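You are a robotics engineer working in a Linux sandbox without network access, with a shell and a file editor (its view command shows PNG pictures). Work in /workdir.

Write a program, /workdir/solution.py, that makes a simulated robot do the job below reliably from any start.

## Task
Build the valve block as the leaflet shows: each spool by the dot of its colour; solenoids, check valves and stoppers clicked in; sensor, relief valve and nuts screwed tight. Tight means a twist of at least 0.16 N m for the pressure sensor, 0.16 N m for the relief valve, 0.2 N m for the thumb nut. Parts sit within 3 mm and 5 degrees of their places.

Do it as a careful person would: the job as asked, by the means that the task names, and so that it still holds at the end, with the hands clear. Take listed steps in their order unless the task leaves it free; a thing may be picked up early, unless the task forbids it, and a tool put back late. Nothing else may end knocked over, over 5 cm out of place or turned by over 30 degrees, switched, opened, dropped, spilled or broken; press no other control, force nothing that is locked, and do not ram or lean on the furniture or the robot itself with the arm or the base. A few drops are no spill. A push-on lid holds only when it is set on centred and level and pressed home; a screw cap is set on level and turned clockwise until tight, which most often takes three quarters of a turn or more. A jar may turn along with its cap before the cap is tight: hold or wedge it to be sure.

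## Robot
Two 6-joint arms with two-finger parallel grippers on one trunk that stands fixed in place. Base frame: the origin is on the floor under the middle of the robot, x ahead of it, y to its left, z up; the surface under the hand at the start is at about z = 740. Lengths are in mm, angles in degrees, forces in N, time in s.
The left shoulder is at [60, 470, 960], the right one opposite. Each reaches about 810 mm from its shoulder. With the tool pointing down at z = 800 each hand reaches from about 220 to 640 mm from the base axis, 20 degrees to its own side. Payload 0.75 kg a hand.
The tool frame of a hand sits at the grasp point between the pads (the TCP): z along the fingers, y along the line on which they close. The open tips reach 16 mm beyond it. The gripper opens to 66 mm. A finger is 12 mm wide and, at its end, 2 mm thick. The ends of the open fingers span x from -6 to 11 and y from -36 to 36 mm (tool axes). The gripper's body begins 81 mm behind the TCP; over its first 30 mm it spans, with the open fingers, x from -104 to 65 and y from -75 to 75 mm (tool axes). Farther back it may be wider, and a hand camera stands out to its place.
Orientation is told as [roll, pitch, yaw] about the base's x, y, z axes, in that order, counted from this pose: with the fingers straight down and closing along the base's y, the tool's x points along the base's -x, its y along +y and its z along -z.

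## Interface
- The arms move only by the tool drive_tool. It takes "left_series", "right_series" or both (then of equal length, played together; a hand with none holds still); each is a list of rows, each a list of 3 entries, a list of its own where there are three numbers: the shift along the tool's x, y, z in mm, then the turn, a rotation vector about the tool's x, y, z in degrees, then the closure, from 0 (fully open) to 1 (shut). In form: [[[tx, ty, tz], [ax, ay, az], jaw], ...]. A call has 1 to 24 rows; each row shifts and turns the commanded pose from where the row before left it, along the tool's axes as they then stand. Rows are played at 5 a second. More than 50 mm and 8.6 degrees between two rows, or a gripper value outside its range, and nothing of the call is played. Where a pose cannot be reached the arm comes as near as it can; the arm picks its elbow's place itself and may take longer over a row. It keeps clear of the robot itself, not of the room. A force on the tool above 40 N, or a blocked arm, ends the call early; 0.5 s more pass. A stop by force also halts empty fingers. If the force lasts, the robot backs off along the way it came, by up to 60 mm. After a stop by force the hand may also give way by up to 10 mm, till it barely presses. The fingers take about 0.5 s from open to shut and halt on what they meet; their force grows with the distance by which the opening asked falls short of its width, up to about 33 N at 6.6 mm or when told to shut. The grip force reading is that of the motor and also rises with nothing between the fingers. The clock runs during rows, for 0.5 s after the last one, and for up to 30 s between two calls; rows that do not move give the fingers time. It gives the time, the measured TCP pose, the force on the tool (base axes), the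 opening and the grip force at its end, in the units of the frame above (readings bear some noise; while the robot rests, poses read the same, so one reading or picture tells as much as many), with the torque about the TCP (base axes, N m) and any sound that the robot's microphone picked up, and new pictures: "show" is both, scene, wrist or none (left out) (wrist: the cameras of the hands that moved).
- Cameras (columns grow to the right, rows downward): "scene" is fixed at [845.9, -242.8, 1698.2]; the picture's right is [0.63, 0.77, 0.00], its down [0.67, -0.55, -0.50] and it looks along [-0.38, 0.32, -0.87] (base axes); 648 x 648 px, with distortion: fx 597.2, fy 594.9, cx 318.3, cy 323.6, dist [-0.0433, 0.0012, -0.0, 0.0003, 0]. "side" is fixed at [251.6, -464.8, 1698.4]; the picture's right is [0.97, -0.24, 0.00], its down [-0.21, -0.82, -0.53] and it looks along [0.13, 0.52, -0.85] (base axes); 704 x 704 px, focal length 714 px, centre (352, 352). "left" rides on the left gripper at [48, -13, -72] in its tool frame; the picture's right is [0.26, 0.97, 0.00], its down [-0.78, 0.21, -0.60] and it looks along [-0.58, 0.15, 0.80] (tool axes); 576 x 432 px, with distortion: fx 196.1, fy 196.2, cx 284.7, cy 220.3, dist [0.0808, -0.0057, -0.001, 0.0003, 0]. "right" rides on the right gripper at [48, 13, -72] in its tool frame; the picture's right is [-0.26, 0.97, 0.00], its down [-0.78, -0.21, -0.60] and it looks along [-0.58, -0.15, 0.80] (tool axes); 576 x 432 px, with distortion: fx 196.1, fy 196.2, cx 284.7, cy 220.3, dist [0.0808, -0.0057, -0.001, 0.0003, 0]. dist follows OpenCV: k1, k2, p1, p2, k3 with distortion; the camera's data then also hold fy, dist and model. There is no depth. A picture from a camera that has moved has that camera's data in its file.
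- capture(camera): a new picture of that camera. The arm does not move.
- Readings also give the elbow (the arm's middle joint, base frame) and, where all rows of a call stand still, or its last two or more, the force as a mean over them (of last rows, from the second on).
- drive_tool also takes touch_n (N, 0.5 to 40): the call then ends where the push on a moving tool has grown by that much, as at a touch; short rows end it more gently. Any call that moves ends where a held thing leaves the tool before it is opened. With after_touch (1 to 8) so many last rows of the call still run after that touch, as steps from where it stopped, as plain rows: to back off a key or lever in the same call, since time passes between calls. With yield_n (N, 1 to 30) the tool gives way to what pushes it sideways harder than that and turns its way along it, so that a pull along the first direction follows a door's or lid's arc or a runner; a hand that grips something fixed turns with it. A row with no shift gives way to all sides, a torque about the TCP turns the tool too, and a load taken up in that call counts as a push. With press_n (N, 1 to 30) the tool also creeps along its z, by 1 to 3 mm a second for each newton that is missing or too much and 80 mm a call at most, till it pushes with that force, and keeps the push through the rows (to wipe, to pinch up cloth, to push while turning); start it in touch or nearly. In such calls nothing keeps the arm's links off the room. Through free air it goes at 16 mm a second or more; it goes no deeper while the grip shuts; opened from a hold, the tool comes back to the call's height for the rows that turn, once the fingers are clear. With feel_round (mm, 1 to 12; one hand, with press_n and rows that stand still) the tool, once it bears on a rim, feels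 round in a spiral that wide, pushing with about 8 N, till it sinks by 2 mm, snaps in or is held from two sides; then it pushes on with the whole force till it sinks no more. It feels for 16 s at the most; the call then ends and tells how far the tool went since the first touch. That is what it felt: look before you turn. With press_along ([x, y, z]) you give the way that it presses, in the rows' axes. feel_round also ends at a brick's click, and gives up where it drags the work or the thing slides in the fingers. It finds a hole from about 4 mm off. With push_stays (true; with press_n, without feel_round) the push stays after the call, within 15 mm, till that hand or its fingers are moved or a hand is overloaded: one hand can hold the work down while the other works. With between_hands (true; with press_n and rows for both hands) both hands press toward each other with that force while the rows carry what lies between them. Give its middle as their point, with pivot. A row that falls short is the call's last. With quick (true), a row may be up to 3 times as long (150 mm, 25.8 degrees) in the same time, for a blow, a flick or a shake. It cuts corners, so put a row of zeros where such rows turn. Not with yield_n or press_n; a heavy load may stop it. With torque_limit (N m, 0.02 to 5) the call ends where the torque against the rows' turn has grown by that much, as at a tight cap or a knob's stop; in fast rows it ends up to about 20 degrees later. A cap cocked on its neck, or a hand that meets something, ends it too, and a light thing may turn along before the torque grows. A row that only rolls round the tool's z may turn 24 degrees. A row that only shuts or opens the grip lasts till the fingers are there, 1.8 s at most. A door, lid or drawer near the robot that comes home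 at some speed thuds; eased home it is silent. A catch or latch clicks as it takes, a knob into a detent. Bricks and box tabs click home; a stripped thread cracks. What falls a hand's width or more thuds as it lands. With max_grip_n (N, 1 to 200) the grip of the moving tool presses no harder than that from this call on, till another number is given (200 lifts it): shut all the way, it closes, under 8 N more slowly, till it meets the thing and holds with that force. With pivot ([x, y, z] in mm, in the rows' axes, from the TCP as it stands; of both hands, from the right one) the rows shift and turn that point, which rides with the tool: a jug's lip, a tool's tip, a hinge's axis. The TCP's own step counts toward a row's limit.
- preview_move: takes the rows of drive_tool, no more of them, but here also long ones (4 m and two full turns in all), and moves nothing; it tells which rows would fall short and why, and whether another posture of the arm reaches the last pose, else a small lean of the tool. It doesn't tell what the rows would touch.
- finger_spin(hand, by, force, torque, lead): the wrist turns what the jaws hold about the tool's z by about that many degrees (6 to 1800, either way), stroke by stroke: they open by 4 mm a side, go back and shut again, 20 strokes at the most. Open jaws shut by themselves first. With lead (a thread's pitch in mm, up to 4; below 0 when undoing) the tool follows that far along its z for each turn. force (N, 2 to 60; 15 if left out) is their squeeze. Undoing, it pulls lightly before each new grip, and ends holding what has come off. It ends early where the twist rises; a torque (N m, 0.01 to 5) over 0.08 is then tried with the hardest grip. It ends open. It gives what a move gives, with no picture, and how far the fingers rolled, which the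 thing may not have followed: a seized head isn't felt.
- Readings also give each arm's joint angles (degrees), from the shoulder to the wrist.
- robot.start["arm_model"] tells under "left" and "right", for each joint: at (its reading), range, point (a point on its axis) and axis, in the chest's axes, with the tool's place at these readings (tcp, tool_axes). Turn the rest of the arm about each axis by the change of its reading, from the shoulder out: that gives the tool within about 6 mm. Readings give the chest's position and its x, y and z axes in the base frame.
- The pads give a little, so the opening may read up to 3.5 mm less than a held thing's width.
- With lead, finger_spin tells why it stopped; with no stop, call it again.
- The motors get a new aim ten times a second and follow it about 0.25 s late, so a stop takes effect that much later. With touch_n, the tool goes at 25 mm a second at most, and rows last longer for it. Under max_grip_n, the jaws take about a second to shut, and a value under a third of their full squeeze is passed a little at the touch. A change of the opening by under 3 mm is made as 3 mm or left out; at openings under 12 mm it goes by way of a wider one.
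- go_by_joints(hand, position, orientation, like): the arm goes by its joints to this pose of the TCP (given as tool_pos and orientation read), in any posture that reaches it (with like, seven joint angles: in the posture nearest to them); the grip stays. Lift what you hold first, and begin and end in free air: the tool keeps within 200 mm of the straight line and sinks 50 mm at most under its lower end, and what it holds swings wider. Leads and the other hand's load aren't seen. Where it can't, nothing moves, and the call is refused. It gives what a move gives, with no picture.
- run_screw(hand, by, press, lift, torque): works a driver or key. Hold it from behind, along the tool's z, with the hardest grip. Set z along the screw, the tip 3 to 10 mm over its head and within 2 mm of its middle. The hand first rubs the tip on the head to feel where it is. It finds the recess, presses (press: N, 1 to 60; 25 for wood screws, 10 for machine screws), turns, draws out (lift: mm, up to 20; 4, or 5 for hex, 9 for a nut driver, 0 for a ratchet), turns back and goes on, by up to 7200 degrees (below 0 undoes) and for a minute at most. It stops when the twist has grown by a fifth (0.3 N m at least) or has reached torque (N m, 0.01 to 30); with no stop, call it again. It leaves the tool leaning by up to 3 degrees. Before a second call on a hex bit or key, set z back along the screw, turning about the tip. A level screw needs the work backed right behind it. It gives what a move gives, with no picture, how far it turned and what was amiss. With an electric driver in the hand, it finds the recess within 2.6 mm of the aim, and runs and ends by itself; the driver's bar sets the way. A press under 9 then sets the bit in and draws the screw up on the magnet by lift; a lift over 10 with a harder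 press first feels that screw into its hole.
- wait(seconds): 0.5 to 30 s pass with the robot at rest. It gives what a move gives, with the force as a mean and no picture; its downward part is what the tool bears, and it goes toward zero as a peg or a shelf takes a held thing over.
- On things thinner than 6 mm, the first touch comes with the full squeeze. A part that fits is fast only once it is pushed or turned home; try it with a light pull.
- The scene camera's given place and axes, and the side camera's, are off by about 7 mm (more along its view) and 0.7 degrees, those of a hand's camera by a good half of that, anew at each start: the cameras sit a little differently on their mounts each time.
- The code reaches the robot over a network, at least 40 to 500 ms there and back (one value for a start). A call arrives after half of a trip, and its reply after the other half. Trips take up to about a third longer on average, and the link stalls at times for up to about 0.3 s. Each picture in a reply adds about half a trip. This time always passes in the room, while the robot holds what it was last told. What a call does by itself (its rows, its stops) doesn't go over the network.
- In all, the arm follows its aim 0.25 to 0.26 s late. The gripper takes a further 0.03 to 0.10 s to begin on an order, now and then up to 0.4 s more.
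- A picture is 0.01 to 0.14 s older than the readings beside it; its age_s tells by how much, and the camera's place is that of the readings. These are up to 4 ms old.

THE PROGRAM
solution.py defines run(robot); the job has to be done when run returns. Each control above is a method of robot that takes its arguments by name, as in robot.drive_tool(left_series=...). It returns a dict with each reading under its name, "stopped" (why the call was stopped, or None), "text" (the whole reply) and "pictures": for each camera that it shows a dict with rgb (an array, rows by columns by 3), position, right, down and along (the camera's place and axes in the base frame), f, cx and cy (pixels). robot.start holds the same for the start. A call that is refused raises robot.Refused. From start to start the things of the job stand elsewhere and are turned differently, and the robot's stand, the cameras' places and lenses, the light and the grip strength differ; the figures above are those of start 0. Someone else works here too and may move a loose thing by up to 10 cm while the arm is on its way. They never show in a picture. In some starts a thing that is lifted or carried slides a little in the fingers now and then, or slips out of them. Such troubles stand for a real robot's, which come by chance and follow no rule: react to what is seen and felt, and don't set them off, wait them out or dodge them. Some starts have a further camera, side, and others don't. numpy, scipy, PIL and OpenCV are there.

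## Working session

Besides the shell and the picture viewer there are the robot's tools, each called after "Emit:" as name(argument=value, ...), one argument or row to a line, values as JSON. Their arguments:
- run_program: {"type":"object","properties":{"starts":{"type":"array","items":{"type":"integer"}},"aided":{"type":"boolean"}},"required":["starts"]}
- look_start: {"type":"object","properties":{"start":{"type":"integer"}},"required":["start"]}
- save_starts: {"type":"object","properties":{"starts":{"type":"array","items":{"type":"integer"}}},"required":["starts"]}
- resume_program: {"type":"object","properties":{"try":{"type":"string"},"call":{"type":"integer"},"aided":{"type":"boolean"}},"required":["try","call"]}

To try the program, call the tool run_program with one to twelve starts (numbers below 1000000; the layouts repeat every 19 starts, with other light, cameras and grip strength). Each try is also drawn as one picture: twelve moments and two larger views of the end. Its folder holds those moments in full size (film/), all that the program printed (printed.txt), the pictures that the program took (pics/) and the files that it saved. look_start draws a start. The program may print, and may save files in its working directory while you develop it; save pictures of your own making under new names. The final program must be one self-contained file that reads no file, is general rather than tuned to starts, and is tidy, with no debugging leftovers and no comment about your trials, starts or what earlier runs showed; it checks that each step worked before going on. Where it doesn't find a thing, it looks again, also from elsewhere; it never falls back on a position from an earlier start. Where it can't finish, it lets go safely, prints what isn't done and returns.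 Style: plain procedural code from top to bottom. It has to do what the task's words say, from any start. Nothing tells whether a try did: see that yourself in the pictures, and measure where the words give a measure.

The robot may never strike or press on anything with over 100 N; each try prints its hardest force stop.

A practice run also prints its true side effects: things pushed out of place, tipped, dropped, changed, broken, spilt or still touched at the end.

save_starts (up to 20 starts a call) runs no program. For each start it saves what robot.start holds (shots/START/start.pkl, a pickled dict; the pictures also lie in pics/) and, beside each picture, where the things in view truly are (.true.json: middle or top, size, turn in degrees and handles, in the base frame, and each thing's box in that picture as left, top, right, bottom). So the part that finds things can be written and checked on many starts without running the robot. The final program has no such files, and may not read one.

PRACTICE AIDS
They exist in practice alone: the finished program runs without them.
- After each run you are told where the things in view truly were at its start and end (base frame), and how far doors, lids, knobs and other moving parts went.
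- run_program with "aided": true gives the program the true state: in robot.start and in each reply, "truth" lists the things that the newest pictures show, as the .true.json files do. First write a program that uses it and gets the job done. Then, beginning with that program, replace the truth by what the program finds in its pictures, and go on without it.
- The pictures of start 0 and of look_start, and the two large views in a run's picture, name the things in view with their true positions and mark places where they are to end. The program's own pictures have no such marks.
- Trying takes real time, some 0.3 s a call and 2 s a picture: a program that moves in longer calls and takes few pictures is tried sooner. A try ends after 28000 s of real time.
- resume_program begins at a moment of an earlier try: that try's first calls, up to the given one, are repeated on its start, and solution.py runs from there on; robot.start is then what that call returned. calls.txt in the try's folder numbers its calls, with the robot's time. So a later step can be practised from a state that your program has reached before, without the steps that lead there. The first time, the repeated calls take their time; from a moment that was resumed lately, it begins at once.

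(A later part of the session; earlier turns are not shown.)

```bash
cd /workdir && cat src/60_handling.py
```

```text
# ---------------------------------------------------------------- taking up and putting down

def height_over(hand, p):
    return pose_now(hand)[0][2] - p[2]


def grasp_pose(move):
    """The grasp of a move with the tool pose for it, from where the part is now thought to be."""
    part = move["part"]
    held, axis = loosened(grasp(part["kind"], move["grasp"]), part["axis"], move["slip"])
    return (held,) + tool_for(held, part["p"], axis, move["line"])


def pick_cost(move, wider=0.0):
    (held, p, axes), part = grasp_pose(move), move["part"]
    return tool_cost(move["hand"], p[None], axes[None], HOVER, held["opening"][None] + wider, obstacles(part), floor_under(part["p"]))[0]


def look_before(move):
    """Goes over the part of a move and measures it and its neighbours. Tells whether the move still holds."""
    hand, part = move["hand"], move["part"]
    (held, p, axes), cost, before = grasp_pose(move), pick_cost(move), dict(part)
    hover = postures(hand, p + way_in(axes) * HOVER, axes)
    set_order(hand)
    eye = camera_pose(hand, hover - ARM[hand]["error"][:6], ARM[hand]["error"])[0]
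    views = [view for view in best_views(STATE["looks"], part["p"], 3)
             if np.linalg.norm(view["p"] - part["p"]) < 260 and angle_between(view["p"] - part["p"], eye - part["p"]) > 30][:1]
    views = views or look_from_aside(hand, part, [eye], hover)
    roomy = arm_clearance(hand, obstacles(), hover[None], finger_points(FULL_OPENING))[0] >= 8
    opening = FULL_OPENING if roomy else held["opening"]
    views.append(view_from(hand, hover, obstacles(), opening))
    if len(best_views(views, part["p"], 2)) < 2:
        views += look_from_aside(hand, part, [view["p"] for view in views], hover)
        ARM[hand]["jaw"] = closure(opening)
        travel(hand, hover, obstacles())
    review(views, part)
    STATE["looks"] = views if is_loose(part) else []
    return (is_loose(part) and np.linalg.norm(part["p"] - before["p"]) < 20 and angle_between(part["axis"], before["axis"]) < 12
            and pick_cost(move) < cost + 2.5)


def sink(hand, p, axes, way):
    """Goes the last bit down to a tool pose. Gives the height at which the tool stays over it."""
    above = max(height_over(hand, p), 1.0) / way[2]
    steer(hand, postures(hand, p + way * np.outer([0.7, 0.4, 0.2, 0.07, 0], above), axes))
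    extra = 0.0
    for _ in range(2):
        if height_over(hand, p) > 0.8 and ARM[hand]["force"][2] < 8:
            extra += min(height_over(hand, p), 2.5)
            steer(hand, postures(hand, (p - UP * extra)[None], axes))
    return height_over(hand, p)


def withdraw(hand, height=HOVER, **options):
    """Lifts the tool clear of what lies between the fingers."""
    p, axes = pose_now(hand)
    path = posture(hand, p + way_in(axes) * np.outer([0.05, 0.12, 0.25, 0.45, 0.7, 1], height), axes)
    path = path[~np.isnan(path).any(1)]
    return steer(hand, path if len(path) else [joints_now(hand) - [0, 5, 0, 0, 0, 0]], **options)


def still_held(hand):
    held = ARM[hand]["held"]
    if not max(min(held["grip"], held["width"] - 1) - 3.5, 2.5) < ARM[hand]["width"] < held["grip"] + 3.5:
        raise Trouble("the %s slipped in the fingers" % held["kind"])


def lift(hand, height=HOVER):
    """Lifts the held part, and lets go of it if it is stuck."""
    held, (p, axes) = ARM[hand]["held"], pose_now(hand)
    if withdraw(hand, height)["stopped"] and height_over(hand, p) < 10:
        STATE["loose"] = STATE["loose"] + [loose_part(held["kind"], p + axes @ held["p"], axes @ held["axis"])]
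        let_go(hand)
        raise Trouble("the %s did not come up" % held["kind"])


def take_up(move):
    """Grips the part of a move and lifts it."""
    hand, part = move["hand"], move["part"]
    (held, p, axes), cost = grasp_pose(move), pick_cost(move)
    opening = held["opening"] + max(wider for wider in (0, 3, 6, 10) if pick_cost(move, wider) <= cost + 0.9)
    ARM[hand]["jaw"], STATE["looks"] = closure(opening), []
    part.update(sure=False, failed=part.get("failed", 0) + blame(hand, held))
    home_in(hand, p + way_in(axes) * 17, axes, GRIP_POINT, 1.8, way_in(axes))
    short = sink(hand, p, axes, way_in(axes))
    if short > np.clip(13 - held["depth"], 3.5, 5.5):
        withdraw(hand)
        raise Trouble("the fingers did not get down beside the " + part["kind"])
    if short > 1.5 and ARM[hand]["force"][2] > 5:
        relax(hand)
    p, axes = pose_now(hand)
    set_opening(hand, 0, 3)
    thickest = max(held["width"], 2 * stack(part["kind"])[2].max() - 1.5)
    if not max(held["width"] - 7, 3) < ARM[hand]["width"] < thickest + 3:
        set_opening(hand, max(opening, ARM[hand]["width"] + 7), 2)
        withdraw(hand)
        raise Trouble("the fingers missed the " + part["kind"])
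    if not any(move["slip"]) and not held["axis"][1]:
        held.update(p=axes.T @ (part["p"] - p) * [1, 0, 1], axis=unit(axes.T @ part["axis"] * [1, 0, 1]))
    ARM[hand]["held"] = {**held, "p": held["p"] * [1, 0, 1], "grip": ARM[hand]["width"], "origin": part, "line": move["line"]}
    STATE["loose"] = but(STATE["loose"], part)
    lift(hand)
    still_held(hand)


def let_go(hand, **options):
    """Opens the fingers as far as there is room for them and takes them away."""
    width = max(ARM[hand]["held"]["width"], ARM[hand]["width"])
    relax(hand)
    set_opening(hand, width + 7.5, 2)
    if width + 2 < ARM[hand]["width"] < width + 5.5:
        set_opening(hand, ARM[hand]["width"] - 1, 2)
    ARM[hand]["held"] = None
    return withdraw(hand, **options)


def lower(hand, p, axes, goal, push=0.0, step=3.0):
    """Leads the tool straight down to a height over p, with a push that grows on the way. Gives the height reached."""
    height = max(height_over(hand, p), goal)
    count = max(int((height - goal) / step) + 1, 3 if push else 1)
    share = np.arange(1, count + 1) / count
    steer(hand, postures(hand, p + np.outer(height + share * (goal - height), UP), axes), push=push * share)
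    return height_over(hand, p)


def put_down(hand, end, line):
    """Sets the held part down on the bench."""
    p, axes = tool_for(ARM[hand]["held"], end["p"], end["axis"], line)
    travel(hand, postures(hand, p + UP * HOVER, axes), obstacles(), 1, "wrist")
    steer(hand, postures(hand, p + np.outer([30, 18, 11, 7], UP), axes))
    if ARM[hand]["width"] < 2.5:
        raise Trouble("the %s fell out of the fingers" % end["kind"])
    if lower(hand, p, axes, -3) < -1.5:
        lower(hand, p, axes, -5.5)
    STATE["loose"] = STATE["loose"] + [loose_part(end["kind"], end["p"], end["axis"])]
    let_go(hand)


def clear_hands():
    """Sets down what a hand still holds, or notes where it has lost it. Failing that, a part goes back to where it lay."""
    for hand, arm in ARM.items():
        held, (p, axes) = arm["held"], pose_now(hand)
        if held is None:
            continue
        part = {"kind": held["kind"], "p": p + axes @ held["p"], "axis": axes @ held["axis"]}
        if arm["width"] < 2.5:
            arm["held"], STATE["last seen"][held["kind"]] = None, part["p"]
            withdraw(hand)
            continue
        held["tries"] = held.get("tries", int(np.linalg.norm(part["p"] - held["origin"]["p"]) < HOVER + 15)) + 1
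        move = plan_move(part, seats_of(held["kind"]), 1, False, hand) if held["tries"] % 2 else {"cost": np.inf}
        put_down(hand, *((move["end"], move["end line"]) if np.isfinite(move["cost"]) else (held["origin"], held["line"])))


def push_aside(move):
    """Takes up the part of a move and pushes another one along the bench with it."""
    hand, pushed = move["hand"], move["pushed"]
    take_up(move)
    path, axes = tool_for(ARM[hand]["held"], move["path"], move["end axis"], move["end line"])
    travel(hand, postures(hand, path[0] + UP * HOVER, axes), obstacles())
    still_held(hand)
    home_in(hand, path[0] + UP * 12, axes, GRIP_POINT, 2.0)
    if sink(hand, path[0], axes, UP) < 4:
        steer(hand, postures(hand, np.linspace(*path, int(np.linalg.norm(path[1] - path[0]) / 4) + 2), axes))
        pushed["p"] = pushed["p"] + move["shift"]
    pushed.update(sure=False, failed=0, pushed=True)
    withdraw(hand)


# ---------------------------------------------------------------- fitting

def feel_for_hole(hand, p, axes):
    """Lets the arm feel round for a hole. Gives the place p, shifted to where it found one."""
    relax(hand)
    if not play(hand, [], 3, press_n=10, feel_round=4, press_along=(axes.T @ -UP).tolist())["stopped"]:
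        set_order(hand)
    return np.append(pose_now(hand)[0][:2], p[2])


def gets_past(hand, p, axes, depth):
    """Lowers the held part, with a light push if need be. Tells whether it gets down to a height over p, or clicks."""
    began = STATE["time"]
    return any(lower(hand, p, axes, depth - 1, push) < depth + 2 or STATE["click"] > began for push in (0, 5))


def find_hole(hand, kind, p, axes):
    """Comes down on a hole, and then on places round it, till the held part enters. Gives that place, or None."""
    held, (meets, release, _) = ARM[hand]["held"], FITS[kind]
    tip = held["p"] - held["axis"] * half_length(kind) * (kind != "strap")
    for k in [0] + list(range(14)):
        place = p + about(2, 137.5 * k)[0] * 1.15 * np.sqrt(k)
        home_in(hand, place + UP * (meets + 5), axes, tip, 0.9)
        if height_over(hand, p) > max(meets, 0) + 12 or ARM[hand]["width"] < 2.5:
            break
        if gets_past(hand, place, axes, max(meets - 5, release)):
            return place
    return None


def push_till_click(hand, kind, p, axes, began):
    """Pushes the held part home. Tells whether it clicked, or else stands in its hole so that it may be let go."""
    release = FITS[kind][1]
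    for push in (8, 16, 22, 27):
        if STATE["click"] <= began and ARM[hand]["width"] > 2.5:
            if lower(hand, p, axes, max(release - 2, height_over(hand, p) - (14 if push < 10 else 4)), push, 4) > -3.5:
                return STATE["click"] > began
    return STATE["click"] > began or height_over(hand, p) > release - 2 or kind in STATE["failed"]


def lead_in(hand, kind, p, axes):
    """Leads the held part from over its hole down to where it is let go. Tells whether it got far enough."""
    release, began = FITS[kind][1], STATE["time"]
    p = find_hole(hand, kind, p, axes)
    if p is None:
        return False
    if kind in INNER_EDGES and STATE["click"] <= began:
        depth = max(INNER_EDGES[kind] - 5, release)
        if not gets_past(hand, p, axes, depth):
            p = feel_for_hole(hand, p, axes)
            if height_over(hand, p) > depth + 2.5 and STATE["click"] <= began:
                return False
    if kind in CLICKING:
        return push_till_click(hand, kind, p, axes, began)
    for push in (0, 4, 8):
        if height_over(hand, p) > release + 1.5:
            lower(hand, p, axes, max(release - 0.5, height_over(hand, p) - 14), push, 5)
    if height_over(hand, p) > release + 4:
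        p = feel_for_hole(hand, p, axes)
    if height_over(hand, p) < release - 3:
        lower(hand, p, axes, release)
    return height_over(hand, p) < release + 4


def check_seated(hand, part, view):
    """Makes sure that a part is seen in its seat, in the view at hand or else in one more from aside."""
    for _ in range(2):
        rating = rated(part, [free_pixels(view, STATE["loose"])])
        if rating["share"] > -0.2 and rating["seen"] > 0.04:
            return
        view = (look_from_aside(hand, part, [view["p"]], joints_now(hand)) + [view])[0]
    if rated(part, [free_pixels(view, STATE["loose"])])["share"] < -0.2:
        take_back(part)


def put_in(hand, seat, line):
    """Brings the held part over its seat and leads it in."""
    held, kind, hover = ARM[hand]["held"], seat["kind"], max(FITS[seat["kind"]][0], 0) + 26
    p, axes = tool_for(held, raised_to(seat, 0), seat["axis"], line)
    travel(hand, postures(hand, p + UP * hover, axes), obstacles(), 1, "wrist")
    still_held(hand)
    began = STATE["time"]
    if not lead_in(hand, kind, p, axes) or ARM[hand]["width"] < 2.5:
        STATE["failed"][kind] = STATE["failed"].get(kind, 0) + blame(hand, held)
        relax(hand)
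        lift(hand, max(hover - height_over(hand, p), 15))
        raise Trouble("the %s did not go in" % kind)
    clicked = STATE["click"] > began
    part = {**seat, "seat": seat, "done": clicked if kind in CLICKING else kind not in THREADS, "turned": 0.0, "presses": 0}
    part["p"] = raised_to(seat, THREADS[kind][1]) if kind in THREADS else seat["p"]
    STATE["fitted"].append(part)
    view = hand_view(hand, let_go(hand, rest=1, show="wrist"))
    if kind not in CLICKING:
        check_seated(hand, part, view)


def take_back(part):
    """Counts a part as loose again and finds out where it is."""
    loose = loose_part(part["kind"], part["p"], part["axis"])
    STATE["fitted"], STATE["loose"] = but(STATE["fitted"], part), STATE["loose"] + [loose]
    inspect(loose)
    raise Trouble("the %s is not in its seat" % part["kind"])


def press_home(part):
    """Pushes a part down with the shut fingertips till it clicks."""
    kind, began = part["kind"], STATE["time"]
    yaw, pitch = (a.ravel() for a in np.meshgrid(np.arange(-180, 180, 15.0), np.arange(-30, 31, 5.0)))
    axes = np.concatenate([tool_axes(yaw, pitch), tool_axes(yaw) @ about(0, pitch)])
    p, maps = part["p"] + UP * half_length(kind) - axes @ FINGERTIP, obstacles(part)
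    costs = np.array([tool_cost(hand, p, axes, HOVER, 0 * p[:, 0], maps, TABLE_Z) for hand in SIDE])
    side, k = np.unravel_index((costs + STATE["random"].random(costs.shape) * part["presses"]).argmin(), costs.shape)
    hand, p, axes = list(SIDE)[side], p[k], axes[k]
    part["presses"] += 1
    take_turn(hand)
    ARM[hand]["jaw"] = 1.0
    travel(hand, postures(hand, p + UP * HOVER, axes), obstacles())
    home_in(hand, p + UP * (4 - FITS[kind][2]), axes, FINGERTIP, 1.2)
    for push in (5, 16, 24, 30, 36):
        if STATE["click"] <= began and height_over(hand, p) > -4:
            lower(hand, p, axes, max(-1, height_over(hand, p) - (24 if push < 10 else 5)), push, 4)
    gone = height_over(hand, p) <= -4
    relax(hand)
    withdraw(hand)
    part["done"] = STATE["click"] > began
    if not part["done"] and (gone or part["presses"] > 1):
        take_back(part)


def turning_grasp(part):
    """The hand, grasp and cross lines, in clockwise order, for the longest easy stroke round an upright part."""
    kind, maps, best = part["kind"], obstacles(part), (np.inf,)
    table, lines = grasps(kind), ring(48)[::-1]
    for index in np.nonzero(table["usual"] & (table["axis"][:, 2] < -0.75) & (table["cost"] == 0))[0]:
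        held = grasp(kind, index)
        held["p"] = held["p"] - [3.5, 0, 0]
        p, axes = tool_for(held, part["p"], UP, lines)
        for hand in SIDE:
            costs = tool_cost(hand, p, axes, 25, np.full(len(p), held["width"] + 7.5), maps, STATE["fixture"]["block"][2])
            q = posture(hand, p, axes)
            for count in (37, 31, 25, 22, 19, 16, 13, 10, 7):
                runs = (np.arange(len(p))[:, None] + np.arange(count)) % len(p)
                smooth = np.nan_to_num(np.abs(np.diff(q[runs], axis=1)), nan=99).max((1, 2)) < 25
                total = np.where(smooth, costs[runs].max(1) + 75 / count + abs(held["axis"][0]) * 12, np.inf)
                if total.min() < best[0]:
                    best = (total.min(), hand, held, lines[runs[total.argmin()]])
    if not np.isfinite(best[0]):
        raise Trouble("no hand can turn the " + kind)
    return best[1:]


def screw_tight(part):
    """Turns a part clockwise, stroke by stroke, till the twist stops two strokes running."""
    kind, (hand, held, lines) = part["kind"], turning_grasp(part)
    (whole, takes), stroke, opening, tight = THREADS[kind], 7.5 * (len(lines) - 1), held["width"] + 7.5, 0
    p, axes = tool_for(held, part["p"], UP, lines[0])
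    take_turn(hand)
    ARM[hand]["jaw"] = closure(opening)
    travel(hand, postures(hand, p + UP * HOVER, axes), obstacles())
    home_in(hand, p + UP * 20, axes, GRIP_POINT, 1.0)
    sink(hand, p, axes, UP)
    for _ in range(int(1.7 * whole / stroke) + 4):
        part["p"] = raised_to(part["seat"], np.interp(part["turned"] + stroke / 2, [0, whole], [takes, FITS[kind][2]]))
        path = postures(hand, *tool_for(held, part["p"] - UP * 1.2, UP, lines))
        quick = bool(part["turned"] + stroke + 90 < whole and not tight)
        ARM[hand]["jaw"] = 1.0
        reply = steer(hand, path[3::3] if quick else path[1:], pause=1, quick=quick, torque_limit=TIGHTENING_TORQUE)
        gripped, reached = ARM[hand]["width"] > held["width"] - 6, np.abs(path - joints_now(hand)).max(1).argmin()
        twisted = "torque" in str(reply["stopped"]) or reply[hand + "_wrist_torque"][2] > TIGHTENING_TORQUE
        part["turned"], tight = part["turned"] + 7.5 * reached, tight + 1 if twisted else 0
        ARM[hand]["jaw"] = closure(opening)
        if tight == 2 or not gripped:
            break
        steer(hand, path[:reached + 1:3][::-1], pause=1, quick=True)
    set_opening(hand, opening, 2)
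    view = hand_view(hand, withdraw(hand, rest=1, show="wrist"))
    if not gripped:
        take_back(part)
    check_seated(hand, part, view)
    if tight < 2:
        raise Trouble("the %s does not get tight" % kind)
    part.update(p=part["seat"]["p"], done=True)
```

```bash
cd /workdir && cat src/70_main.py; cat tr.py seg.py mk.py e0.py; cat dev/trace.py
```

```text
# ---------------------------------------------------------------- the job

def leaflet_steps():
    """The seats in the order of the leaflet, in groups of one kind."""
    steps = [[seat(kind, BORE_X, y) for y in BORE_Y if STATE["dots"][y] == kind] for kind in ("red spool", "blue spool")]
    steps += [[seat("solenoid", BORE_X, y) for y in BORE_Y], [seat("strap", BORE_X, 0)], [seat("nut", BORE_X, y) for y in STUD_Y]]
    steps += [[seat(kind, PORT_X, y) for y in ys] for kind, ys in (
        ("strainer", [90]), ("sensor", [90]), ("relief valve", [-90]), ("check valve", [54, -54]), ("stopper", [18, -18]))]
    return [seats for seats in steps if seats]


def carry_out(move):
    if look_before(move):
        take_up(move)
        (put_in if move["to seat"] else put_down)(move["hand"], move["end"], move["end line"])


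def catch_up():
    """Empties the hands and finds out where the parts are that were pushed or lost."""
    clear_hands()
    for part in STATE["loose"]:
        if part.pop("pushed", False) and is_loose(part):
            inspect(part)
    for kind in COUNTS:
        if lacking(kind) and (kind in STATE["last seen"] or not STATE["searches"]):
            search(kind)


def off_block(part):
    """How far a part lies beside the block; below zero on top of it."""
    block = STATE["fixture"]["block"]
    return (np.abs((part["p"] - block[:3]) @ about(2, block[3]))[:2] - FIXTURES["block"]["half"]).max()


def make_room(part):
    """For a part that can't be taken up: moves a neighbour out of the way, or else the part itself."""
    if not part["sure"]:
        return inspect(part)
    for other in sorted(but(STATE["loose"], part), key=lambda other: np.linalg.norm(other["p"] - part["p"]))[:4]:
        if np.isfinite(pick_costs(part, obstacles(part, other), 3)[0].min()):
            move = plan_move(other, seats_of(other["kind"]), 3, False)
            if np.isfinite(move["cost"]):
                return carry_out(move)
    move = plan_push(part)
    if not np.isfinite(move["cost"]):
        part["sure"] = False
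        raise Trouble("the %s can't be got at" % part["kind"])
    if look_before(move):
        push_aside(move)


def set_aside(part):
    """Does the next thing that brings a part to a free place on the mat."""
    part["set aside"] = part.get("set aside", 0) + 1
    move = plan_move(part, seats_of(part["kind"]), 3, False)
    if np.isfinite(move["cost"]):
        carry_out(move)
    else:
        make_room(part)


def shut_in(part, steps):
    """Whether the parts that are fitted before a part would make it hard to take up."""
    upto = [seats[0]["kind"] for seats in steps].index(part["kind"])
    if part["p"][0] < STATE["fixture"]["block"][0] + 30 and off_block(part) > 70 or "spool" in part["kind"]:
        return False
    later = obstacles(part, further=[seat for seats in steps[:upto + 1] for seat in seats])
    if pick_costs(part, later, 1)[0].min() < 8:
        return False
    now, cost = pick_costs(part, obstacles(part), 3)[0].min(), pick_costs(part, later, 3)[0].min()
    return cost >= max(8, now + 2)


def fetch_early(steps):
    """Brings the parts that the growing assembly would shut in to a free place."""
    passed = []
    for _ in range(80):
        try:
            catch_up()
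            parts = but(STATE["loose"], *passed)
            if not parts:
                return
            part = min(parts, key=lambda part: part.get("set aside", 0) // 3)
            if part.get("set aside", 0) < 8 and shut_in(part, steps):
                set_aside(part)
            else:
                passed.append(part)
        except Trouble as trouble:
            print("Trying again:", trouble)


def advance(seats):
    """Does the next thing that brings a part nearer to one of some empty seats. What lies on the block goes first."""
    kind = seats[0]["kind"]
    strays = [part for part in STATE["loose"] if off_block(part) < 0 and part.get("set aside", 0) < 6]
    parts = of_kind(STATE["loose"], kind)
    if strays:
        return set_aside(strays[0])
    if not parts:
        return search(kind)
    move = best_move(parts, seats)
    if np.isfinite(move["cost"]):
        carry_out(move)
    else:
        make_room(min(parts, key=lambda part: part["sure"]))


def do_step(seats):
    """Fills some seats, with a limited number of attempts. Tells whether that worked."""
    for _ in range(16 + 8 * len(seats)):
        try:
            catch_up()
            begun = [part for part in STATE["fitted"] if not part["done"]]
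            if begun:
                (screw_tight if begun[0]["kind"] in THREADS else press_home)(begun[0])
            elif empty(seats):
                advance(empty(seats))
            else:
                return True
        except Trouble as trouble:
            print("Trying again:", trouble)
    return False


def finish():
    """Sets down what is still held and takes the hands away."""
    for _ in range(4):
        try:
            clear_hands()
            for hand in SIDE:
                park(hand)
            return
        except Trouble as trouble:
            print("Trying again:", trouble)


def run(robot):
    begin(robot)
    try:
        survey()
    except Trouble as trouble:
        print("Nothing is fitted:", trouble)
        return
    steps = leaflet_steps()
    STATE["seats"] = sum(steps, [])
    fetch_early(steps)
    for seats in steps:
        if not do_step(seats):
            break
    finish()
    left = but(STATE["seats"], *[part["seat"] for part in STATE["fitted"] if part["done"]])
    print("Not done: " + ", ".join(seat["kind"] for seat in left) if left else "The valve block is built.")
import sys,re,collections
run=sys.argv[1]
import glob
for d in sorted(glob.glob(f'runs/{run}_start*'),key=lambda d:int(d.split('start')[1])):
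    L=open(d+'/log.txt').read().split('\n'); c=collections.Counter(l.split('TROUBLE ')[1][:44] for l in L if 'TROUBLE' in l)
    n=lambda k: sum(1 for l in L if re.search(r'\] +'+k,l))
    print(d.split('start')[1],'take',n('take_up'),'feel',n('feel_for'),'press',n('press_home'),'search',n('search'),'insp',n('inspect'),'push',n('push_aside'),'back',n('take_back'),[int(float(l.split()[-2])) for l in L if 'TURNED' in l],dict(c))
import sys,re
# seg.py run start pattern [before] [max]: prints the lines before each match, from the last look_before/put_in on
L=open(f'runs/{sys.argv[1]}_start{sys.argv[2]}/log.txt').read().split('\n'); pat=sys.argv[3]; nb=int(sys.argv[4]) if len(sys.argv)>4 else 10; mx=sys.argv[5] if len(sys.argv)>5 else '0:2'
hits=[i for i,l in enumerate(L) if re.search(pat,l)]; a,b=map(int,mx.split(':'))
for i in hits[a:b]:
    for l in L[max(i-nb,0):i+1]: print(re.sub(r' +',' ',l).replace('; the commanded pose is now the measured','').replace('stopped in row','stop')[:170])
    print()
import sys,subprocess
open('/workdir/dev/_tmp.py','w').write(''.join(open('/workdir/dev/'+f).read()+'\n' for f in ['devbase.py','trace.py',sys.argv[1]]))
subprocess.run(['python3','build.py','dev/_tmp.py'])
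# dev only: logs the handling steps
import os, resource
NAMES = {'shift solenoid': 'solenoid', 'oil strainer': 'strainer', 'port stopper': 'stopper', 'thumb nut': 'nut', 'pressure sensor': 'sensor', 'retaining strap': 'strap'}
def tru(r):
    B = STATE['fixture'].get('block')
    if B is None or not r.get('truth'): return
    B0 = np.array([round((B[0] - 45) / 50) * 50 + 45, round(B[1] / 50) * 50, 797.])
    STATE['truth'] = [(NAMES.get(t['name'], t['name']), on_fixture('block', np.array(t['centre']) - B0), t['tilt'], t['yaw']) for t in r['truth']]
    return True
def vs_truth(kind, p):
    c = [t for t in STATE.get('truth', []) if t[0] == kind and np.linalg.norm(t[1] - p) < 40]
    if not c: return 'nt'
    t = min(c, key=lambda t: np.linalg.norm(t[1] - p)); return 'e %s t%d y%d' % (f1(t[1] - p), t[2], t[3])
def f1(a): return ','.join('%.1f' % x for x in a)
def f0(a): return ','.join('%.0f' % x for x in a)
DEPTH = [0]
def short(a):
    if isinstance(a, dict):
        if 'hand' in a and 'grasp' in a:
            g = grasp(a['part']['kind'], a['grasp']); return '<%s %s %s b%.0f%s%s cost %.0f/%.0f -> %s %s>' % (a['hand'], g['kind'], f0(a['part']['p']), np.degrees(np.arctan2(g['axis'][0], -g['axis'][2])), 'E' if g['axis'][1] else '' if g['usual'] else '*', a['slip'] if a['slip'].any() else '', 0, a['cost'], 'push' if 'shift' in a else 'seat' if a['to seat'] else 'table', f0(a['shift'] if 'shift' in a else a['end']['p']))
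        if 'kind' in a: return '<%s %s t%.0f y%.0f%s%s>' % (a['kind'], f0(a['p']), angle_between(a['axis'], UP), np.degrees(np.arctan2(a['axis'][1], a['axis'][0])), ' sh%.2f' % a['share'] if 'share' in a else '', ' sn%.2f' % a['seen'] if 'seen' in a else '')
        if 'cost' in a: return 'NO MOVE'
        return ''
    if isinstance(a, np.ndarray): return f1(a) if a.size < 7 else ''
    if isinstance(a, (float, np.floating)): return '%.1f' % a
    if isinstance(a, (list, tuple)): return '[%s]' % ' '.join(map(short, a)) if len(a) < 3 and a and short(a[0]) else '[%d]' % len(a)
    return str(a)
def slim(parts): return [{n: p[n] for n in ('kind', 'p', 'axis', 'share', 'sure', 'done') if n in p} for p in parts]
def traced(name):
    f = globals()[name]
    def g(*a, **k):
        log(' ' * DEPTH[0] + name, *[s for s in map(short, a) if s]); DEPTH[0] += 1; STATE['robot'].note = dict(STATE['robot'].note, **{name: 1}); t = time.process_time()
        try: r = f(*a, **k)
        except Trouble as e:
            if not getattr(e, 'logged', 0): log(' ' * DEPTH[0] + 'TROUBLE', e); e.logged = 1
            raise
        finally: DEPTH[0] -= 1; CPU[name] = CPU.get(name, 0) + time.process_time() - t
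        if short(r) and r is not None: log(' ' * DEPTH[0] + ' =', name, short(r), vs_truth(r['kind'], r['p']) if isinstance(r, dict) and 'kind' in r else '')
        if name in ('survey', 'search'):
            for p in STATE['loose']: log('   loose', short(p))
        if name == 'survey': pickle.dump((ARM, {k: v for k, v in STATE.items() if k != 'robot' and not isinstance(k, tuple) and k not in ('colour table', 'looks')}), open('cal.pkl', 'wb')); log('rss', resource.getrusage(0).ru_maxrss // 1024, STATE['dots'], STATE['fixture'], STATE['leaflet'])
        return r
    globals()[name] = g
CPU = {}
_call = call
def call(control, **k):
    hand = k.get('hand') or ('left' if 'left_series' in k else 'right' if 'right_series' in k else None)
    if hand and k.get('show', 'none') != 'none': STATE['robot'].note = dict(STATE['robot'].note, held=ARM[hand]['held'] and {n: v for n, v in ARM[hand]['held'].items() if n != 'origin'}, loose=slim(STATE['loose']), fitted=slim(STATE['fitted']))
    r = _call(control, **k); fresh = tru(r)
    if hand:
        a = ARM[hand]; P, A = pose_now(hand); p, x = tool_pose(hand, a['aim']); B = STATE['fixture'].get('block', np.zeros(4)); h = a['held']
        log(' ' * DEPTH[0] + '.', hand[0], len(k.get(hand + '_series', [])), f1(P - B[:3]), 'm', f1(P - p), 'F', f0(a['force']), 'T%.2f' % a['torque'][2], 'w%.1f' % a['width'], str(r['stopped'])[:90] if r['stopped'] else '', 'SHORT' if 'short by' in r['text'] else '', r.get('heard') or '', 'PIC' if r.get('pictures') else '',
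            vs_truth(h['kind'], P + A @ h['p']) if fresh and h else vs_truth(STATE['fitted'][-1]['kind'], STATE['fitted'][-1]['p']) if fresh and STATE['fitted'] and np.linalg.norm(STATE['fitted'][-1]['p'] - P) < 90 else '')
    return r
_rated = rated
def rated(part, views):
    r = _rated(part, views)
    if 'seat' in part: log(' ' * DEPTH[0] + 'SEATED', short(r))
    return r
_measure = measure
def measure(part, views, others):
    r = _measure(part, views, others)
    if 'dots' in STATE and STATE['robot'].n > STATE.setdefault('n survey', STATE['robot'].n): log(' ' * DEPTH[0] + 'measure', short(r), len(views), vs_truth(r['kind'], r['p']))
    return r
for _n in [n for n in 'survey fetch_early take_back do_step best_move look_before take_up put_down put_in feel_for_hole find_hole lead_in set_aside screw_tight turning_grasp search inspect review make_room push_aside check_hold press_home final_check'.split() if n in globals()]: traced(_n)
_finish = finish
def finish(*a):
    _finish(*a); log('END rss', resource.getrusage(0).ru_maxrss // 1024, {k: round(v) for k, v in CPU.items()})
real_run = run_src
import builtins
def print(*a, **k):
    if 'file' in k or not str(a[0]).startswith('Trying'): builtins.print(*a, **k)
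_screw = screw_tight
def screw_tight(part):
    try: _screw(part)
    finally: log('  TURNED', part['kind'], part['turned'], part['done'])cat: e0.py: No such file or directory
```

```bash
cd /workdir && python3 tr.py 023; python3 seg.py 023 14 'stopped on its way' 8 0:2; python3 seg.py 023 0 'stopped on its way' 12 0:1; ls runs/023_start14 | head -20
```

```text
0 take 29 feel 0 press 2 search 3 insp 0 push 0 back 0 [2197, 2205, 1087, 1080] {'the arm was stopped on its way: stopped in r': 3, 'the solenoid slipped in the fingers': 1, 'the nut slipped in the fingers': 1}
2 take 9 feel 1 press 0 search 45 insp 0 push 0 back 0 [] {'the arm was stopped on its way: stopped in r': 1}
3 take 25 feel 1 press 3 search 2 insp 1 push 0 back 0 [2227, 2197, 1080, 1065] {'the arm was stopped on its way: stopped in r': 1}
4 take 24 feel 1 press 0 search 2 insp 0 push 0 back 0 [2190, 2197, 1087, 1087] {'the arm was stopped on its way: stopped in r': 2}
6 take 20 feel 1 press 0 search 0 insp 0 push 0 back 0 [2287, 2205, 1087, 1080] {}
7 take 17 feel 1 press 0 search 1 insp 4 push 2 back 0 [2205, 2302, 0, 0, 0, 0, 0, 0, 0, 0, 0, 0, 0, 0, 0, 0, 0, 0, 0, 0, 0, 0, 0, 0, 0] {'the blue spool slipped in the fingers': 1, 'the way leads out of reach': 23}
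11 take 23 feel 0 press 3 search 3 insp 0 push 0 back 0 [2242, 2190, 1080, 1087] {'the arm was stopped on its way: stopped in r': 2, 'the stopper did not go in': 1}
13 take 23 feel 0 press 2 search 0 insp 0 push 0 back 0 [2182, 2190, 1087, 1087] {}
14 take 9 feel 1 press 0 search 6 insp 0 push 0 back 0 [] {'the arm was stopped on its way: stopped in r': 39}
15 take 33 feel 0 press 0 search 3 insp 1 push 1 back 0 [] {'the red spool slipped in the fingers': 1, 'the arm was stopped on its way: stopped in r': 2, 'the fingers missed the strap': 1, 'the fingers did not get down beside the stra': 1}
17 take 25 feel 0 press 0 search 1 insp 0 push 0 back 0 [2205, 2362, 1087, 1080] {'the fingers did not get down beside the chec': 1}
18 take 27 feel 0 press 3 search 1 insp 0 push 0 back 0 [2347, 2190, 1072, 1087] {'the solenoid slipped in the fingers': 1, 'the stopper did not go in': 3}
[117|420] . l 6 -91.0,351.8,-24.4 m 0.9,-0.2,0.4 F -1,0,1 T0.01 w46.9 
[118|421] . l 5 -91.1,352.1,-41.3 m 0.9,0.1,0.5 F -1,-1,1 T-0.01 w46.9 
[119|423] . l 3 -90.3,351.8,-41.5 m 1.7,-0.2,0.4 F -0,-0,0 T0.05 w27.0 
[120|425] . l 6 -91.9,350.7,1.8 m -1.4,-1.2,-1.7 F 1,1,-3 T0.03 w27.0 e -0.1,-0.4,-0.3 t90 y-162
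[120|425] put_in left <solenoid 465,121,820 t0 y0> 1.0,-0.1,-0.0
[121|427] . l 24 -32.1,324.2,67.1 m -54.3,300.7,-13.5 F -1,-0,1 T0.02 w0.0 stop 7 (left hand): the held thing left the tool; the commanded pose is now the nt
[122|428] . l 0 -31.7,323.8,67.4 m -53.8,300.2,-13.2 F -0,-1,0 T0.04 w0.0 thud nt
[123|430] . l 6 -47.0,321.3,92.4 m 0.0,-0.7,-0.7 F 2,-0,-2 T0.03 w0.0 thud nt
[123|430] TROUBLE the arm was stopped on its way: stop 7 (left hand): the held thing left the tool one

[137|476] . l 5 216.2,173.1,-35.0 m -0.1,-0.4,1.2 F -3,2,2 T0.01 w47.0 
[138|476] . l 1 216.3,174.2,-37.3 m 0.2,0.5,0.4 F -2,1,1 T-0.01 w47.0 
[139|478] . l 3 216.4,174.2,-37.4 m 0.3,0.5,0.3 F -1,1,3 T-0.01 w27.0 
[140|480] . l 6 214.3,174.9,1.9 m -2.1,0.8,-5.7 F 4,-2,-2 T0.00 w27.0 e -0.3,-0.7,-0.7 t89 y72
[140|480] put_in left <solenoid 465,165,820 t0 y0> -1.0,0.1,0.0
[141|482] . l 24 228.2,167.2,112.1 m 205.5,96.2,36.7 F 1,-0,-0 T0.05 w0.0 stop 4 (left hand): the held thing left the tool; the commanded pose is now the PIC nt
[142|483] . l 0 228.1,167.2,112.1 m 205.5,96.2,36.7 F 0,-1,-1 T-0.06 w0.0 nt
[143|485] . l 6 228.1,167.7,141.3 m -0.3,-0.3,-0.8 F -0,0,-1 T-0.04 w0.0 nt
[143|485] TROUBLE the arm was stopped on its way: stop 4 (left hand): the held thing left the tool one

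[99|377] measure <blue spool 461,405,768 t0 y0 sh0.31 sn0.60> 2 e 0.6,0.3,-0.4 t0 y-90
[99|377] measure <blue spool 461,405,768 t0 y0 sh0.30 sn0.60> 2 e 0.8,0.2,-0.6 t0 y-90
[99|377] = look_before True 
[99|377] take_up <left blue spool 461,405,768 b-15 cost 0/0 -> seat 471,35,784>
[100|380] . l 6 14.2,303.9,17.0 m 0.6,0.2,0.8 F 1,-0,2 T0.00 w31.9 
[101|382] . l 5 13.5,304.4,-0.3 m -0.1,0.7,0.5 F 1,0,1 T-0.03 w31.9 
[102|383] . l 3 12.8,304.4,-0.9 m -0.8,0.7,-0.2 F 0,1,4 T-0.02 w10.6 
[103|385] . l 6 12.3,303.9,42.5 m -0.4,-0.1,-1.6 F -1,-0,-2 T-0.02 w10.6 e 1.3,-0.0,0.6 t1 y-90
[103|385] put_in left <blue spool 471,35,784 t0 y0> 0.8,0.6,0.0
[104|388] . l 10 26.9,-52.7,77.0 m 4.1,13.8,-1.1 F -1,0,0 T0.00 w0.0 stop 9 (left hand): the held thing left the tool; the commanded pose is now the PIC nt
[105|389] . l 0 26.6,-52.3,77.0 m 3.8,14.2,-1.0 F -2,2,-1 T-0.02 w0.0 nt
[106|391] . l 6 25.9,-52.1,105.9 m -0.7,0.2,-1.1 F 0,0,-2 T-0.06 w0.0 nt
[106|391] TROUBLE the arm was stopped on its way: stop 9 (left hand): the held thing left the tool one

cal.pkl
calls.txt
film
film.png
log.pkl
log.txt
my
pics
printed.txt
solution.py
```

```bash
cd /workdir && cat dev/off.py; cat t59.py; cat t52.py | head -60; cat dev/devbase.py
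```

```text
import os; os.environ['OPENBLAS_NUM_THREADS']='1'
import sys,pickle,time,json,glob; sys.path.insert(0,'/workdir/dev')
from sol import *; import sol
from rec import load, rgb
np.set_printoptions(precision=2,suppress=True,linewidth=170)
class Fake:
    def __init__(s,st): s.start=st
def shot(s):
    d=pickle.load(open(f'/workdir/shots/{s}/start.pkl','rb')); begin(Fake(d)); return d
def truth(s):
    seen={}
    for f in glob.glob(f'/workdir/shots/{s}/pics/*.true.json'):
        for t in json.load(open(f))['things']: seen[(t['name'],tuple(t['centre']))]=t
    return list(seen.values())
def pic(p): return dict(p,rgb=rgb(p))
def save(a,n='a'): cv2.imwrite(f'/workdir/v/{n}.png',np.ascontiguousarray(a[:,:,::-1]))
def tile(ims,cols):
    h=max(i.shape[0] for i in ims); w=max(i.shape[1] for i in ims); W=np.zeros((h*((len(ims)+cols-1)//cols),w*cols,3),np.uint8)
    for k,i in enumerate(ims): W[k//cols*h:k//cols*h+i.shape[0],k%cols*w:k%cols*w+i.shape[1]]=i
    return W
def session(d, calls=None):
    """loads a try with its final calibration; gives the views"""
    L=load(d); A,S=pickle.load(open(d+'/cal.pkl','rb')); STATE.clear(); ARM.update(A); STATE.update(S)
    for k in [k for k in STATE if isinstance(k,tuple)]: del STATE[k]
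    for a in ARM.values(): a['calibrated']=True
    V=[]
    for e in L:
        take_readings(e['rep'])
        if calls is not None and e['n'] not in calls: continue
        for c,p in e['rep']['pictures'].items():
            v=make_view(pic(p),c); v['n']=e['n']; v['note']=e['note']; v['truth']=e['rep'].get('truth'); V.append(v)
    return V,L
NAMES={'shift solenoid':'solenoid','oil strainer':'strainer','port stopper':'stopper','thumb nut':'nut','pressure sensor':'sensor','retaining strap':'strap'}
def truth_parts(L):
    seen={}
    for e in L:
        for t in e['rep'].get('truth') or []: seen[(t['name'],tuple(t['centre']))]=t
    return list(seen.values())
def to_mine(T):
    """truth entries in the calibrated frame"""
    B=STATE['fixture']['block']; B0=np.array([round((B[0]-45)/50)*50+45,round(B[1]/50)*50,797.])
    return [dict(t,kind=NAMES.get(t['name'],t['name']),p=on_fixture('block',np.array(t['centre'])-B0)) for t in T]
def crop(v,tg,k=3,half=40,up=UP):
    d=unit(tg-v['p']); r=unit(np.cross(d,up+[1e-3,0,0])); u=np.cross(r,d)
    g=np.arange(-half,half,1/k); X=tg+g[None,:,None]*r-g[:,None,None]*u
    return cv2.remap(v['rgb'],project(v,X).astype(np.float32),None,cv2.INTER_CUBIC),X
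def overlay(v,part,k=4,half=40,up=UP):
    im,X=crop(v,part['p'],k,half,up); t,c=cast(part,v['p'],unit(X-v['p'])); t=np.minimum(t,1e4)
    e=(c!=np.roll(c,1,0))|(c!=np.roll(c,1,1))|(np.abs(t-np.roll(t,1,0))>3)|(np.abs(t-np.roll(t,1,1))>3)
    o=im.copy(); o[e]=(255,255,255); return im,o
import sys,re; sys.path.insert(0,'dev')
from off import *
import sol
def show(m):
    g=grasp(m['part']['kind'],m['grasp']); beta=np.degrees(np.arctan2(g['axis'][0],-g['axis'][2]))
    return '%s@%s %s%s%s%s %.0f/%.0f%s'%(g['kind'][:4],m['part']['p'][:2].round().astype(int).tolist(),m['hand'][0],'E' if g['axis'][1] else '%.0f'%beta,'' if g['usual'] else '*',str(m['slip']) if m['slip'].any() else '',pick_cost(m),m['cost'],'' if m['to seat'] else '>')
out=[]
def carry(m):
    if m['cost']>16 and m['to seat'] or pick_cost(m)>7 or '//' not in out: out.append(show(m))
    STATE['loose']=but(STATE['loose'],m['part'])
    if m['to seat']: STATE['fitted'].append(dict(m['end'],seat=m['end'],done=True))
    else: STATE['loose'].append(dict(m['end'],sure=True,share=.6))
def push(m):
    part=m['pushed']; out.append('PUSH %s %s by %s with %s %s cost %.1f'%(part['kind'],part['p'].round(),m['shift'].round(),m['hand'],m['part']['kind'],m['cost'])); part['p']=part['p']+m['shift']
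sol.look_before=lambda m: True
def insp(p): p['sure']=True; out.append('insp')
sol.inspect=insp
sol.carry_out=carry; sol.push_aside=push; sol.search=lambda k: None; sol.print=lambda *a: None
def one(d):
    s=int(d.split('start')[1]); n=max(int(re.match(r'\[(\d+)',l).group(1)) for l in open(d+'/log.txt') if ' rss ' in l and 'END' not in l)
    f=d+'/found.pkl'; V,L=session(d,[] if os.path.exists(f) else range(1,n+1)); STATE['loose']=[]; STATE['fitted']=[]; STATE['heights']=height_map()
    if not os.path.exists(f):
        V=[v for v in V if any(x["camera"]==v["camera"] for x in STATE["sightings"])]
        add_parts(V,['strap'])
        for v in V: v.pop('evidence',None)
        add_parts(V,COUNTS); pickle.dump(STATE['loose'],open(f,'wb'))
    STATE['loose']=[dict(q,sure=True) for q in pickle.load(open(f,'rb'))]; n=len(STATE['loose']); out.clear(); t0=time.time()
    for a in ARM.values(): a['held']=None
    steps=leaflet_steps(); STATE['seats']=sum(steps,[]); fetch_early(steps); out.append('//')
    for seats in steps: do_step(seats)
    print(s,'%.0fs'%(time.time()-t0),len(STATE['fitted']),n,' | '.join(out),flush=True)
if __name__=='__main__':
    from multiprocessing import Pool
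    D=[d for a in sys.argv[1:] for d in sorted(glob.glob('runs/'+a))]
    with Pool(2) as P: P.map(one,D,1)
import sys,re; sys.path.insert(0,'dev')
from off import *
def desc(p): return '%s %s t%.0f sh%.2f'%(p['kind'],','.join('%.0f'%x for x in p['p']),angle_between(p['axis'],UP),p['share'])
def one(d):
    s=int(d.split('start')[1]); n=max(int(re.match(r'\[(\d+)',l).group(1)) for l in open(d+'/log.txt') if ' rss ' in l and 'END' not in l)
    V,L=session(d,range(1,n+1)); V=[v for v in V if any(x["camera"]==v["camera"] for x in STATE["sightings"])]
    STATE['loose']=[]; STATE['fitted']=[]; t=time.process_time()
    add_parts(V,['strap'])
    for v in V: v.pop('evidence',None)
    (first_parts if 'first_parts' in globals() else lambda V: add_parts(V,COUNTS))(V)
    T=[x for x in to_mine(truth(s%19)) if x['kind'] in COUNTS]; out=[]; left=list(STATE['loose'])
    for x in T:
        c=[p for p in left if p['kind']==x['kind'] and np.linalg.norm(p['p']-x['p'])<12]
        if c: left=but(left,c[0])
        else: out.append('MISS %s %s t%d'%(x['kind'],','.join('%.0f'%a for a in x['p']),x['tilt']))
    for k in ('sensor','relief valve'):
        if not of_kind(left,k): out.append('MISS '+k)
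    print(d[5:],'%.0fs'%(time.process_time()-t),'; '.join(out),'|','; '.join(('' if p['kind'] in('sensor','relief valve') else 'WRONG ')+desc(p).replace('relief valve','rv').replace('sensor','se') for p in left),flush=True)
if __name__=='__main__':
    from multiprocessing import Pool
    D=[d for a in sys.argv[1:] for d in sorted(glob.glob('runs/'+a))]
    with Pool(2) as P: P.map(one,D,1)
import sys, time, pickle, traceback
sys.path.insert(0, '/workdir/dev')
from rec import Rec
np.set_printoptions(precision=2, suppress=True, linewidth=170)
LOG = open('log.txt', 'w', buffering=1)
def log(*a): print('[%d|%.0f]' % (STATE['robot'].n, STATE.get('time', 0)), *a, file=LOG)
def watchdog(wall=4500):
    import threading, os, faulthandler
    def watch():
        t0, n, cpu = time.time(), -1, 0
        while True:
            time.sleep(2)
            m = getattr(STATE.get('robot'), 'n', 0)
            if m != n: n, cpu = m, time.process_time()
            if time.process_time() - cpu > 100 or time.time() - t0 > wall:
                print('WATCHDOG', file=LOG); faulthandler.dump_traceback(LOG); os._exit(1)
    threading.Thread(target=watch, daemon=True).start()
run_src = globals().get('run')
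def run(robot):
    watchdog()
    try:
        if 'experiment' in globals(): begin(Rec(robot)); experiment()
        else: real_run(Rec(robot))
    except Exception: traceback.print_exc(); traceback.print_exc(file=LOG)
    print('cpu %.0f' % time.process_time(), file=LOG)
```

```bash
cd /workdir && grep -n "TROUBLE" runs/023_start14/log.txt | sed -n 1,8p | cut -c1-150; python3 seg.py 023 14 'stopped on its way' 7 4:6; grep -n "^251\|^250\|^252" runs/023_start0/calls.txt | cut -c1-200; grep -E "^\[(24[6-9]|25[0-3])\|" runs/023_start0/log.txt | cut -c1-190; grep -m1 "rss" runs/023_start14/log.txt | cut -c1-600
```

```text
223:[123|430]   TROUBLE the arm was stopped on its way: stopped in row 7 (left hand): the held thing left the tool; the commanded pose is now the meas
274:[143|485]   TROUBLE the arm was stopped on its way: stopped in row 4 (left hand): the held thing left the tool; the commanded pose is now the meas
578:[283|902]   TROUBLE the arm was stopped on its way: stopped in row 4 (right hand): the arm was blocked; the commanded pose is now the measured one
586:[287|908]   TROUBLE the arm was stopped on its way: stopped in row 3 (right hand): the arm was blocked; the commanded pose is now the measured one
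594:[291|914]   TROUBLE the arm was stopped on its way: stopped in row 3 (right hand): the arm was blocked; the commanded pose is now the measured one
602:[295|919]   TROUBLE the arm was stopped on its way: stopped in row 3 (right hand): the arm was blocked; the commanded pose is now the measured one
610:[299|925]   TROUBLE the arm was stopped on its way: stopped in row 3 (right hand): the arm was blocked; the commanded pose is now the measured one
618:[303|930]   TROUBLE the arm was stopped on its way: stopped in row 3 (right hand): the arm was blocked; the commanded pose is now the measured one
[287|908] best_move [<solenoid 297,-611,754 t90 y27 sh0.23>] [<solenoid 465,33,820 t0 y0>]
[287|908] = best_move <right solenoid 297,-611,754 b-45 cost 0/5 -> seat 465,33,820> 
[287|908] look_before <right solenoid 297,-611,754 b-45 cost 0/5 -> seat 465,33,820>
[288|909] . r 0 -116.0,-765.1,53.7 m -0.2,0.6,1.0 F -1,1,1 T0.00 w66.0 
[289|910] . r 4 -116.9,-763.8,27.6 m 15.7,18.6,39.6 F 1,-1,-2 T0.01 w66.0 stop 3 (right hand): the arm was blocked PIC 
[290|911] . r 0 -116.7,-763.8,28.1 m 15.8,18.7,40.1 F -0,0,-0 T-0.02 w66.0 
[291|914] . r 6 -117.2,-763.2,57.4 m -0.3,0.5,-0.7 F -1,0,-2 T-0.02 w66.0 
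[291|914] TROUBLE the arm was stopped on its way: stop 3 (right hand): the arm was blocked one

[291|914] best_move [<solenoid 297,-611,754 t90 y27 sh0.23>] [<solenoid 465,33,820 t0 y0>]
[291|914] = best_move <right solenoid 297,-611,754 b-45 cost 0/5 -> seat 465,33,820> 
[291|914] look_before <right solenoid 297,-611,754 b-45 cost 0/5 -> seat 465,33,820>
[292|915] . r 0 -117.2,-762.8,58.2 m -0.3,0.9,0.1 F 0,0,1 T-0.03 w66.0 
[293|916] . r 4 -117.2,-762.0,37.0 m 15.3,20.4,49.0 F -0,0,-0 T0.03 w66.0 stop 3 (right hand): the arm was blocked PIC 
[294|917] . r 0 -117.2,-762.0,37.1 m 15.3,20.5,49.1 F -1,1,-0 T-0.03 w66.0 
[295|919] . r 6 -117.2,-761.9,66.2 m 0.1,0.0,-0.9 F -0,1,-2 T0.02 w66.0 
[295|919] TROUBLE the arm was stopped on its way: stop 3 (right hand): the arm was blocked one

250:250 725.6 s drive_tool
251:251 727.4 s drive_tool
252:252 728.3 s go_by_joints
[246|720]   . l 5 151.8,-3.6,-37.8 m -0.2,-1.3,2.2 F -5,3,3 T-0.01 w36.7     
[247|721]   . l 1 153.9,-3.8,-38.0 m 1.9,-1.4,4.2 F -4,5,6 T-0.11 w37.0     
[248|722]   . l 1 155.1,-3.6,-37.6 m 3.1,-1.3,6.7 F -2,3,4 T-0.07 w36.7     
[249|724]   . l 3 154.9,-4.3,-38.1 m 2.9,-1.9,6.1 F -4,4,4 T0.03 w26.9     
[250|726]   . l 6 146.8,-4.4,2.8 m 0.0,1.1,-3.3 F 4,-3,-3 T-0.02 w26.9     e -1.3,0.9,-0.5 t90 y-164
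[250|726]  put_down left <solenoid 279,262,754 t90 y30> 0.3,-0.6,0.8
[251|727]   . l 24 114.1,17.2,-6.7 m 282.9,-147.9,-11.8 F -0,1,-1 T-0.06 w26.9 stopped in row 5 (left hand): the force on the tool passed its limit at 54 N (the readings  pop  e -0.8,0.3,-0.
[252|728]   . l 0 114.0,16.9,-6.7 m 282.9,-148.1,-11.8 F 2,-1,-1 T-0.04 w26.9     e -0.7,0.5,0.1 t106 y-124
[253|730]   . l 6 105.5,18.8,19.1 m 0.2,0.5,-2.9 F 5,-2,-3 T-0.04 w26.9     e -0.2,0.5,-0.7 t106 y-124
[253|730]   TROUBLE the arm was stopped on its way: stopped in row 5 (left hand): the force on the tool passed its limit at 54 N (the readings are from after the stop); the commanded pose is
[253|730]  put_down left <solenoid 279,472,754 t90 y-90> -1.0,0.0,0.0
[33|198] rss 287 {66.0: 'red spool', 22.0: 'blue spool', -22.0: 'red spool', -66.0: 'blue spool'} {'block': array([442.61,  99.4 , 796.86,   0.02]), 'short tray': array([487.25, 374.88, 756.54,   0.08]), 'long tray': array([ 487.76, -180.23,  756.52,   -0.06])} [681.85 135.1  -13.32]
```

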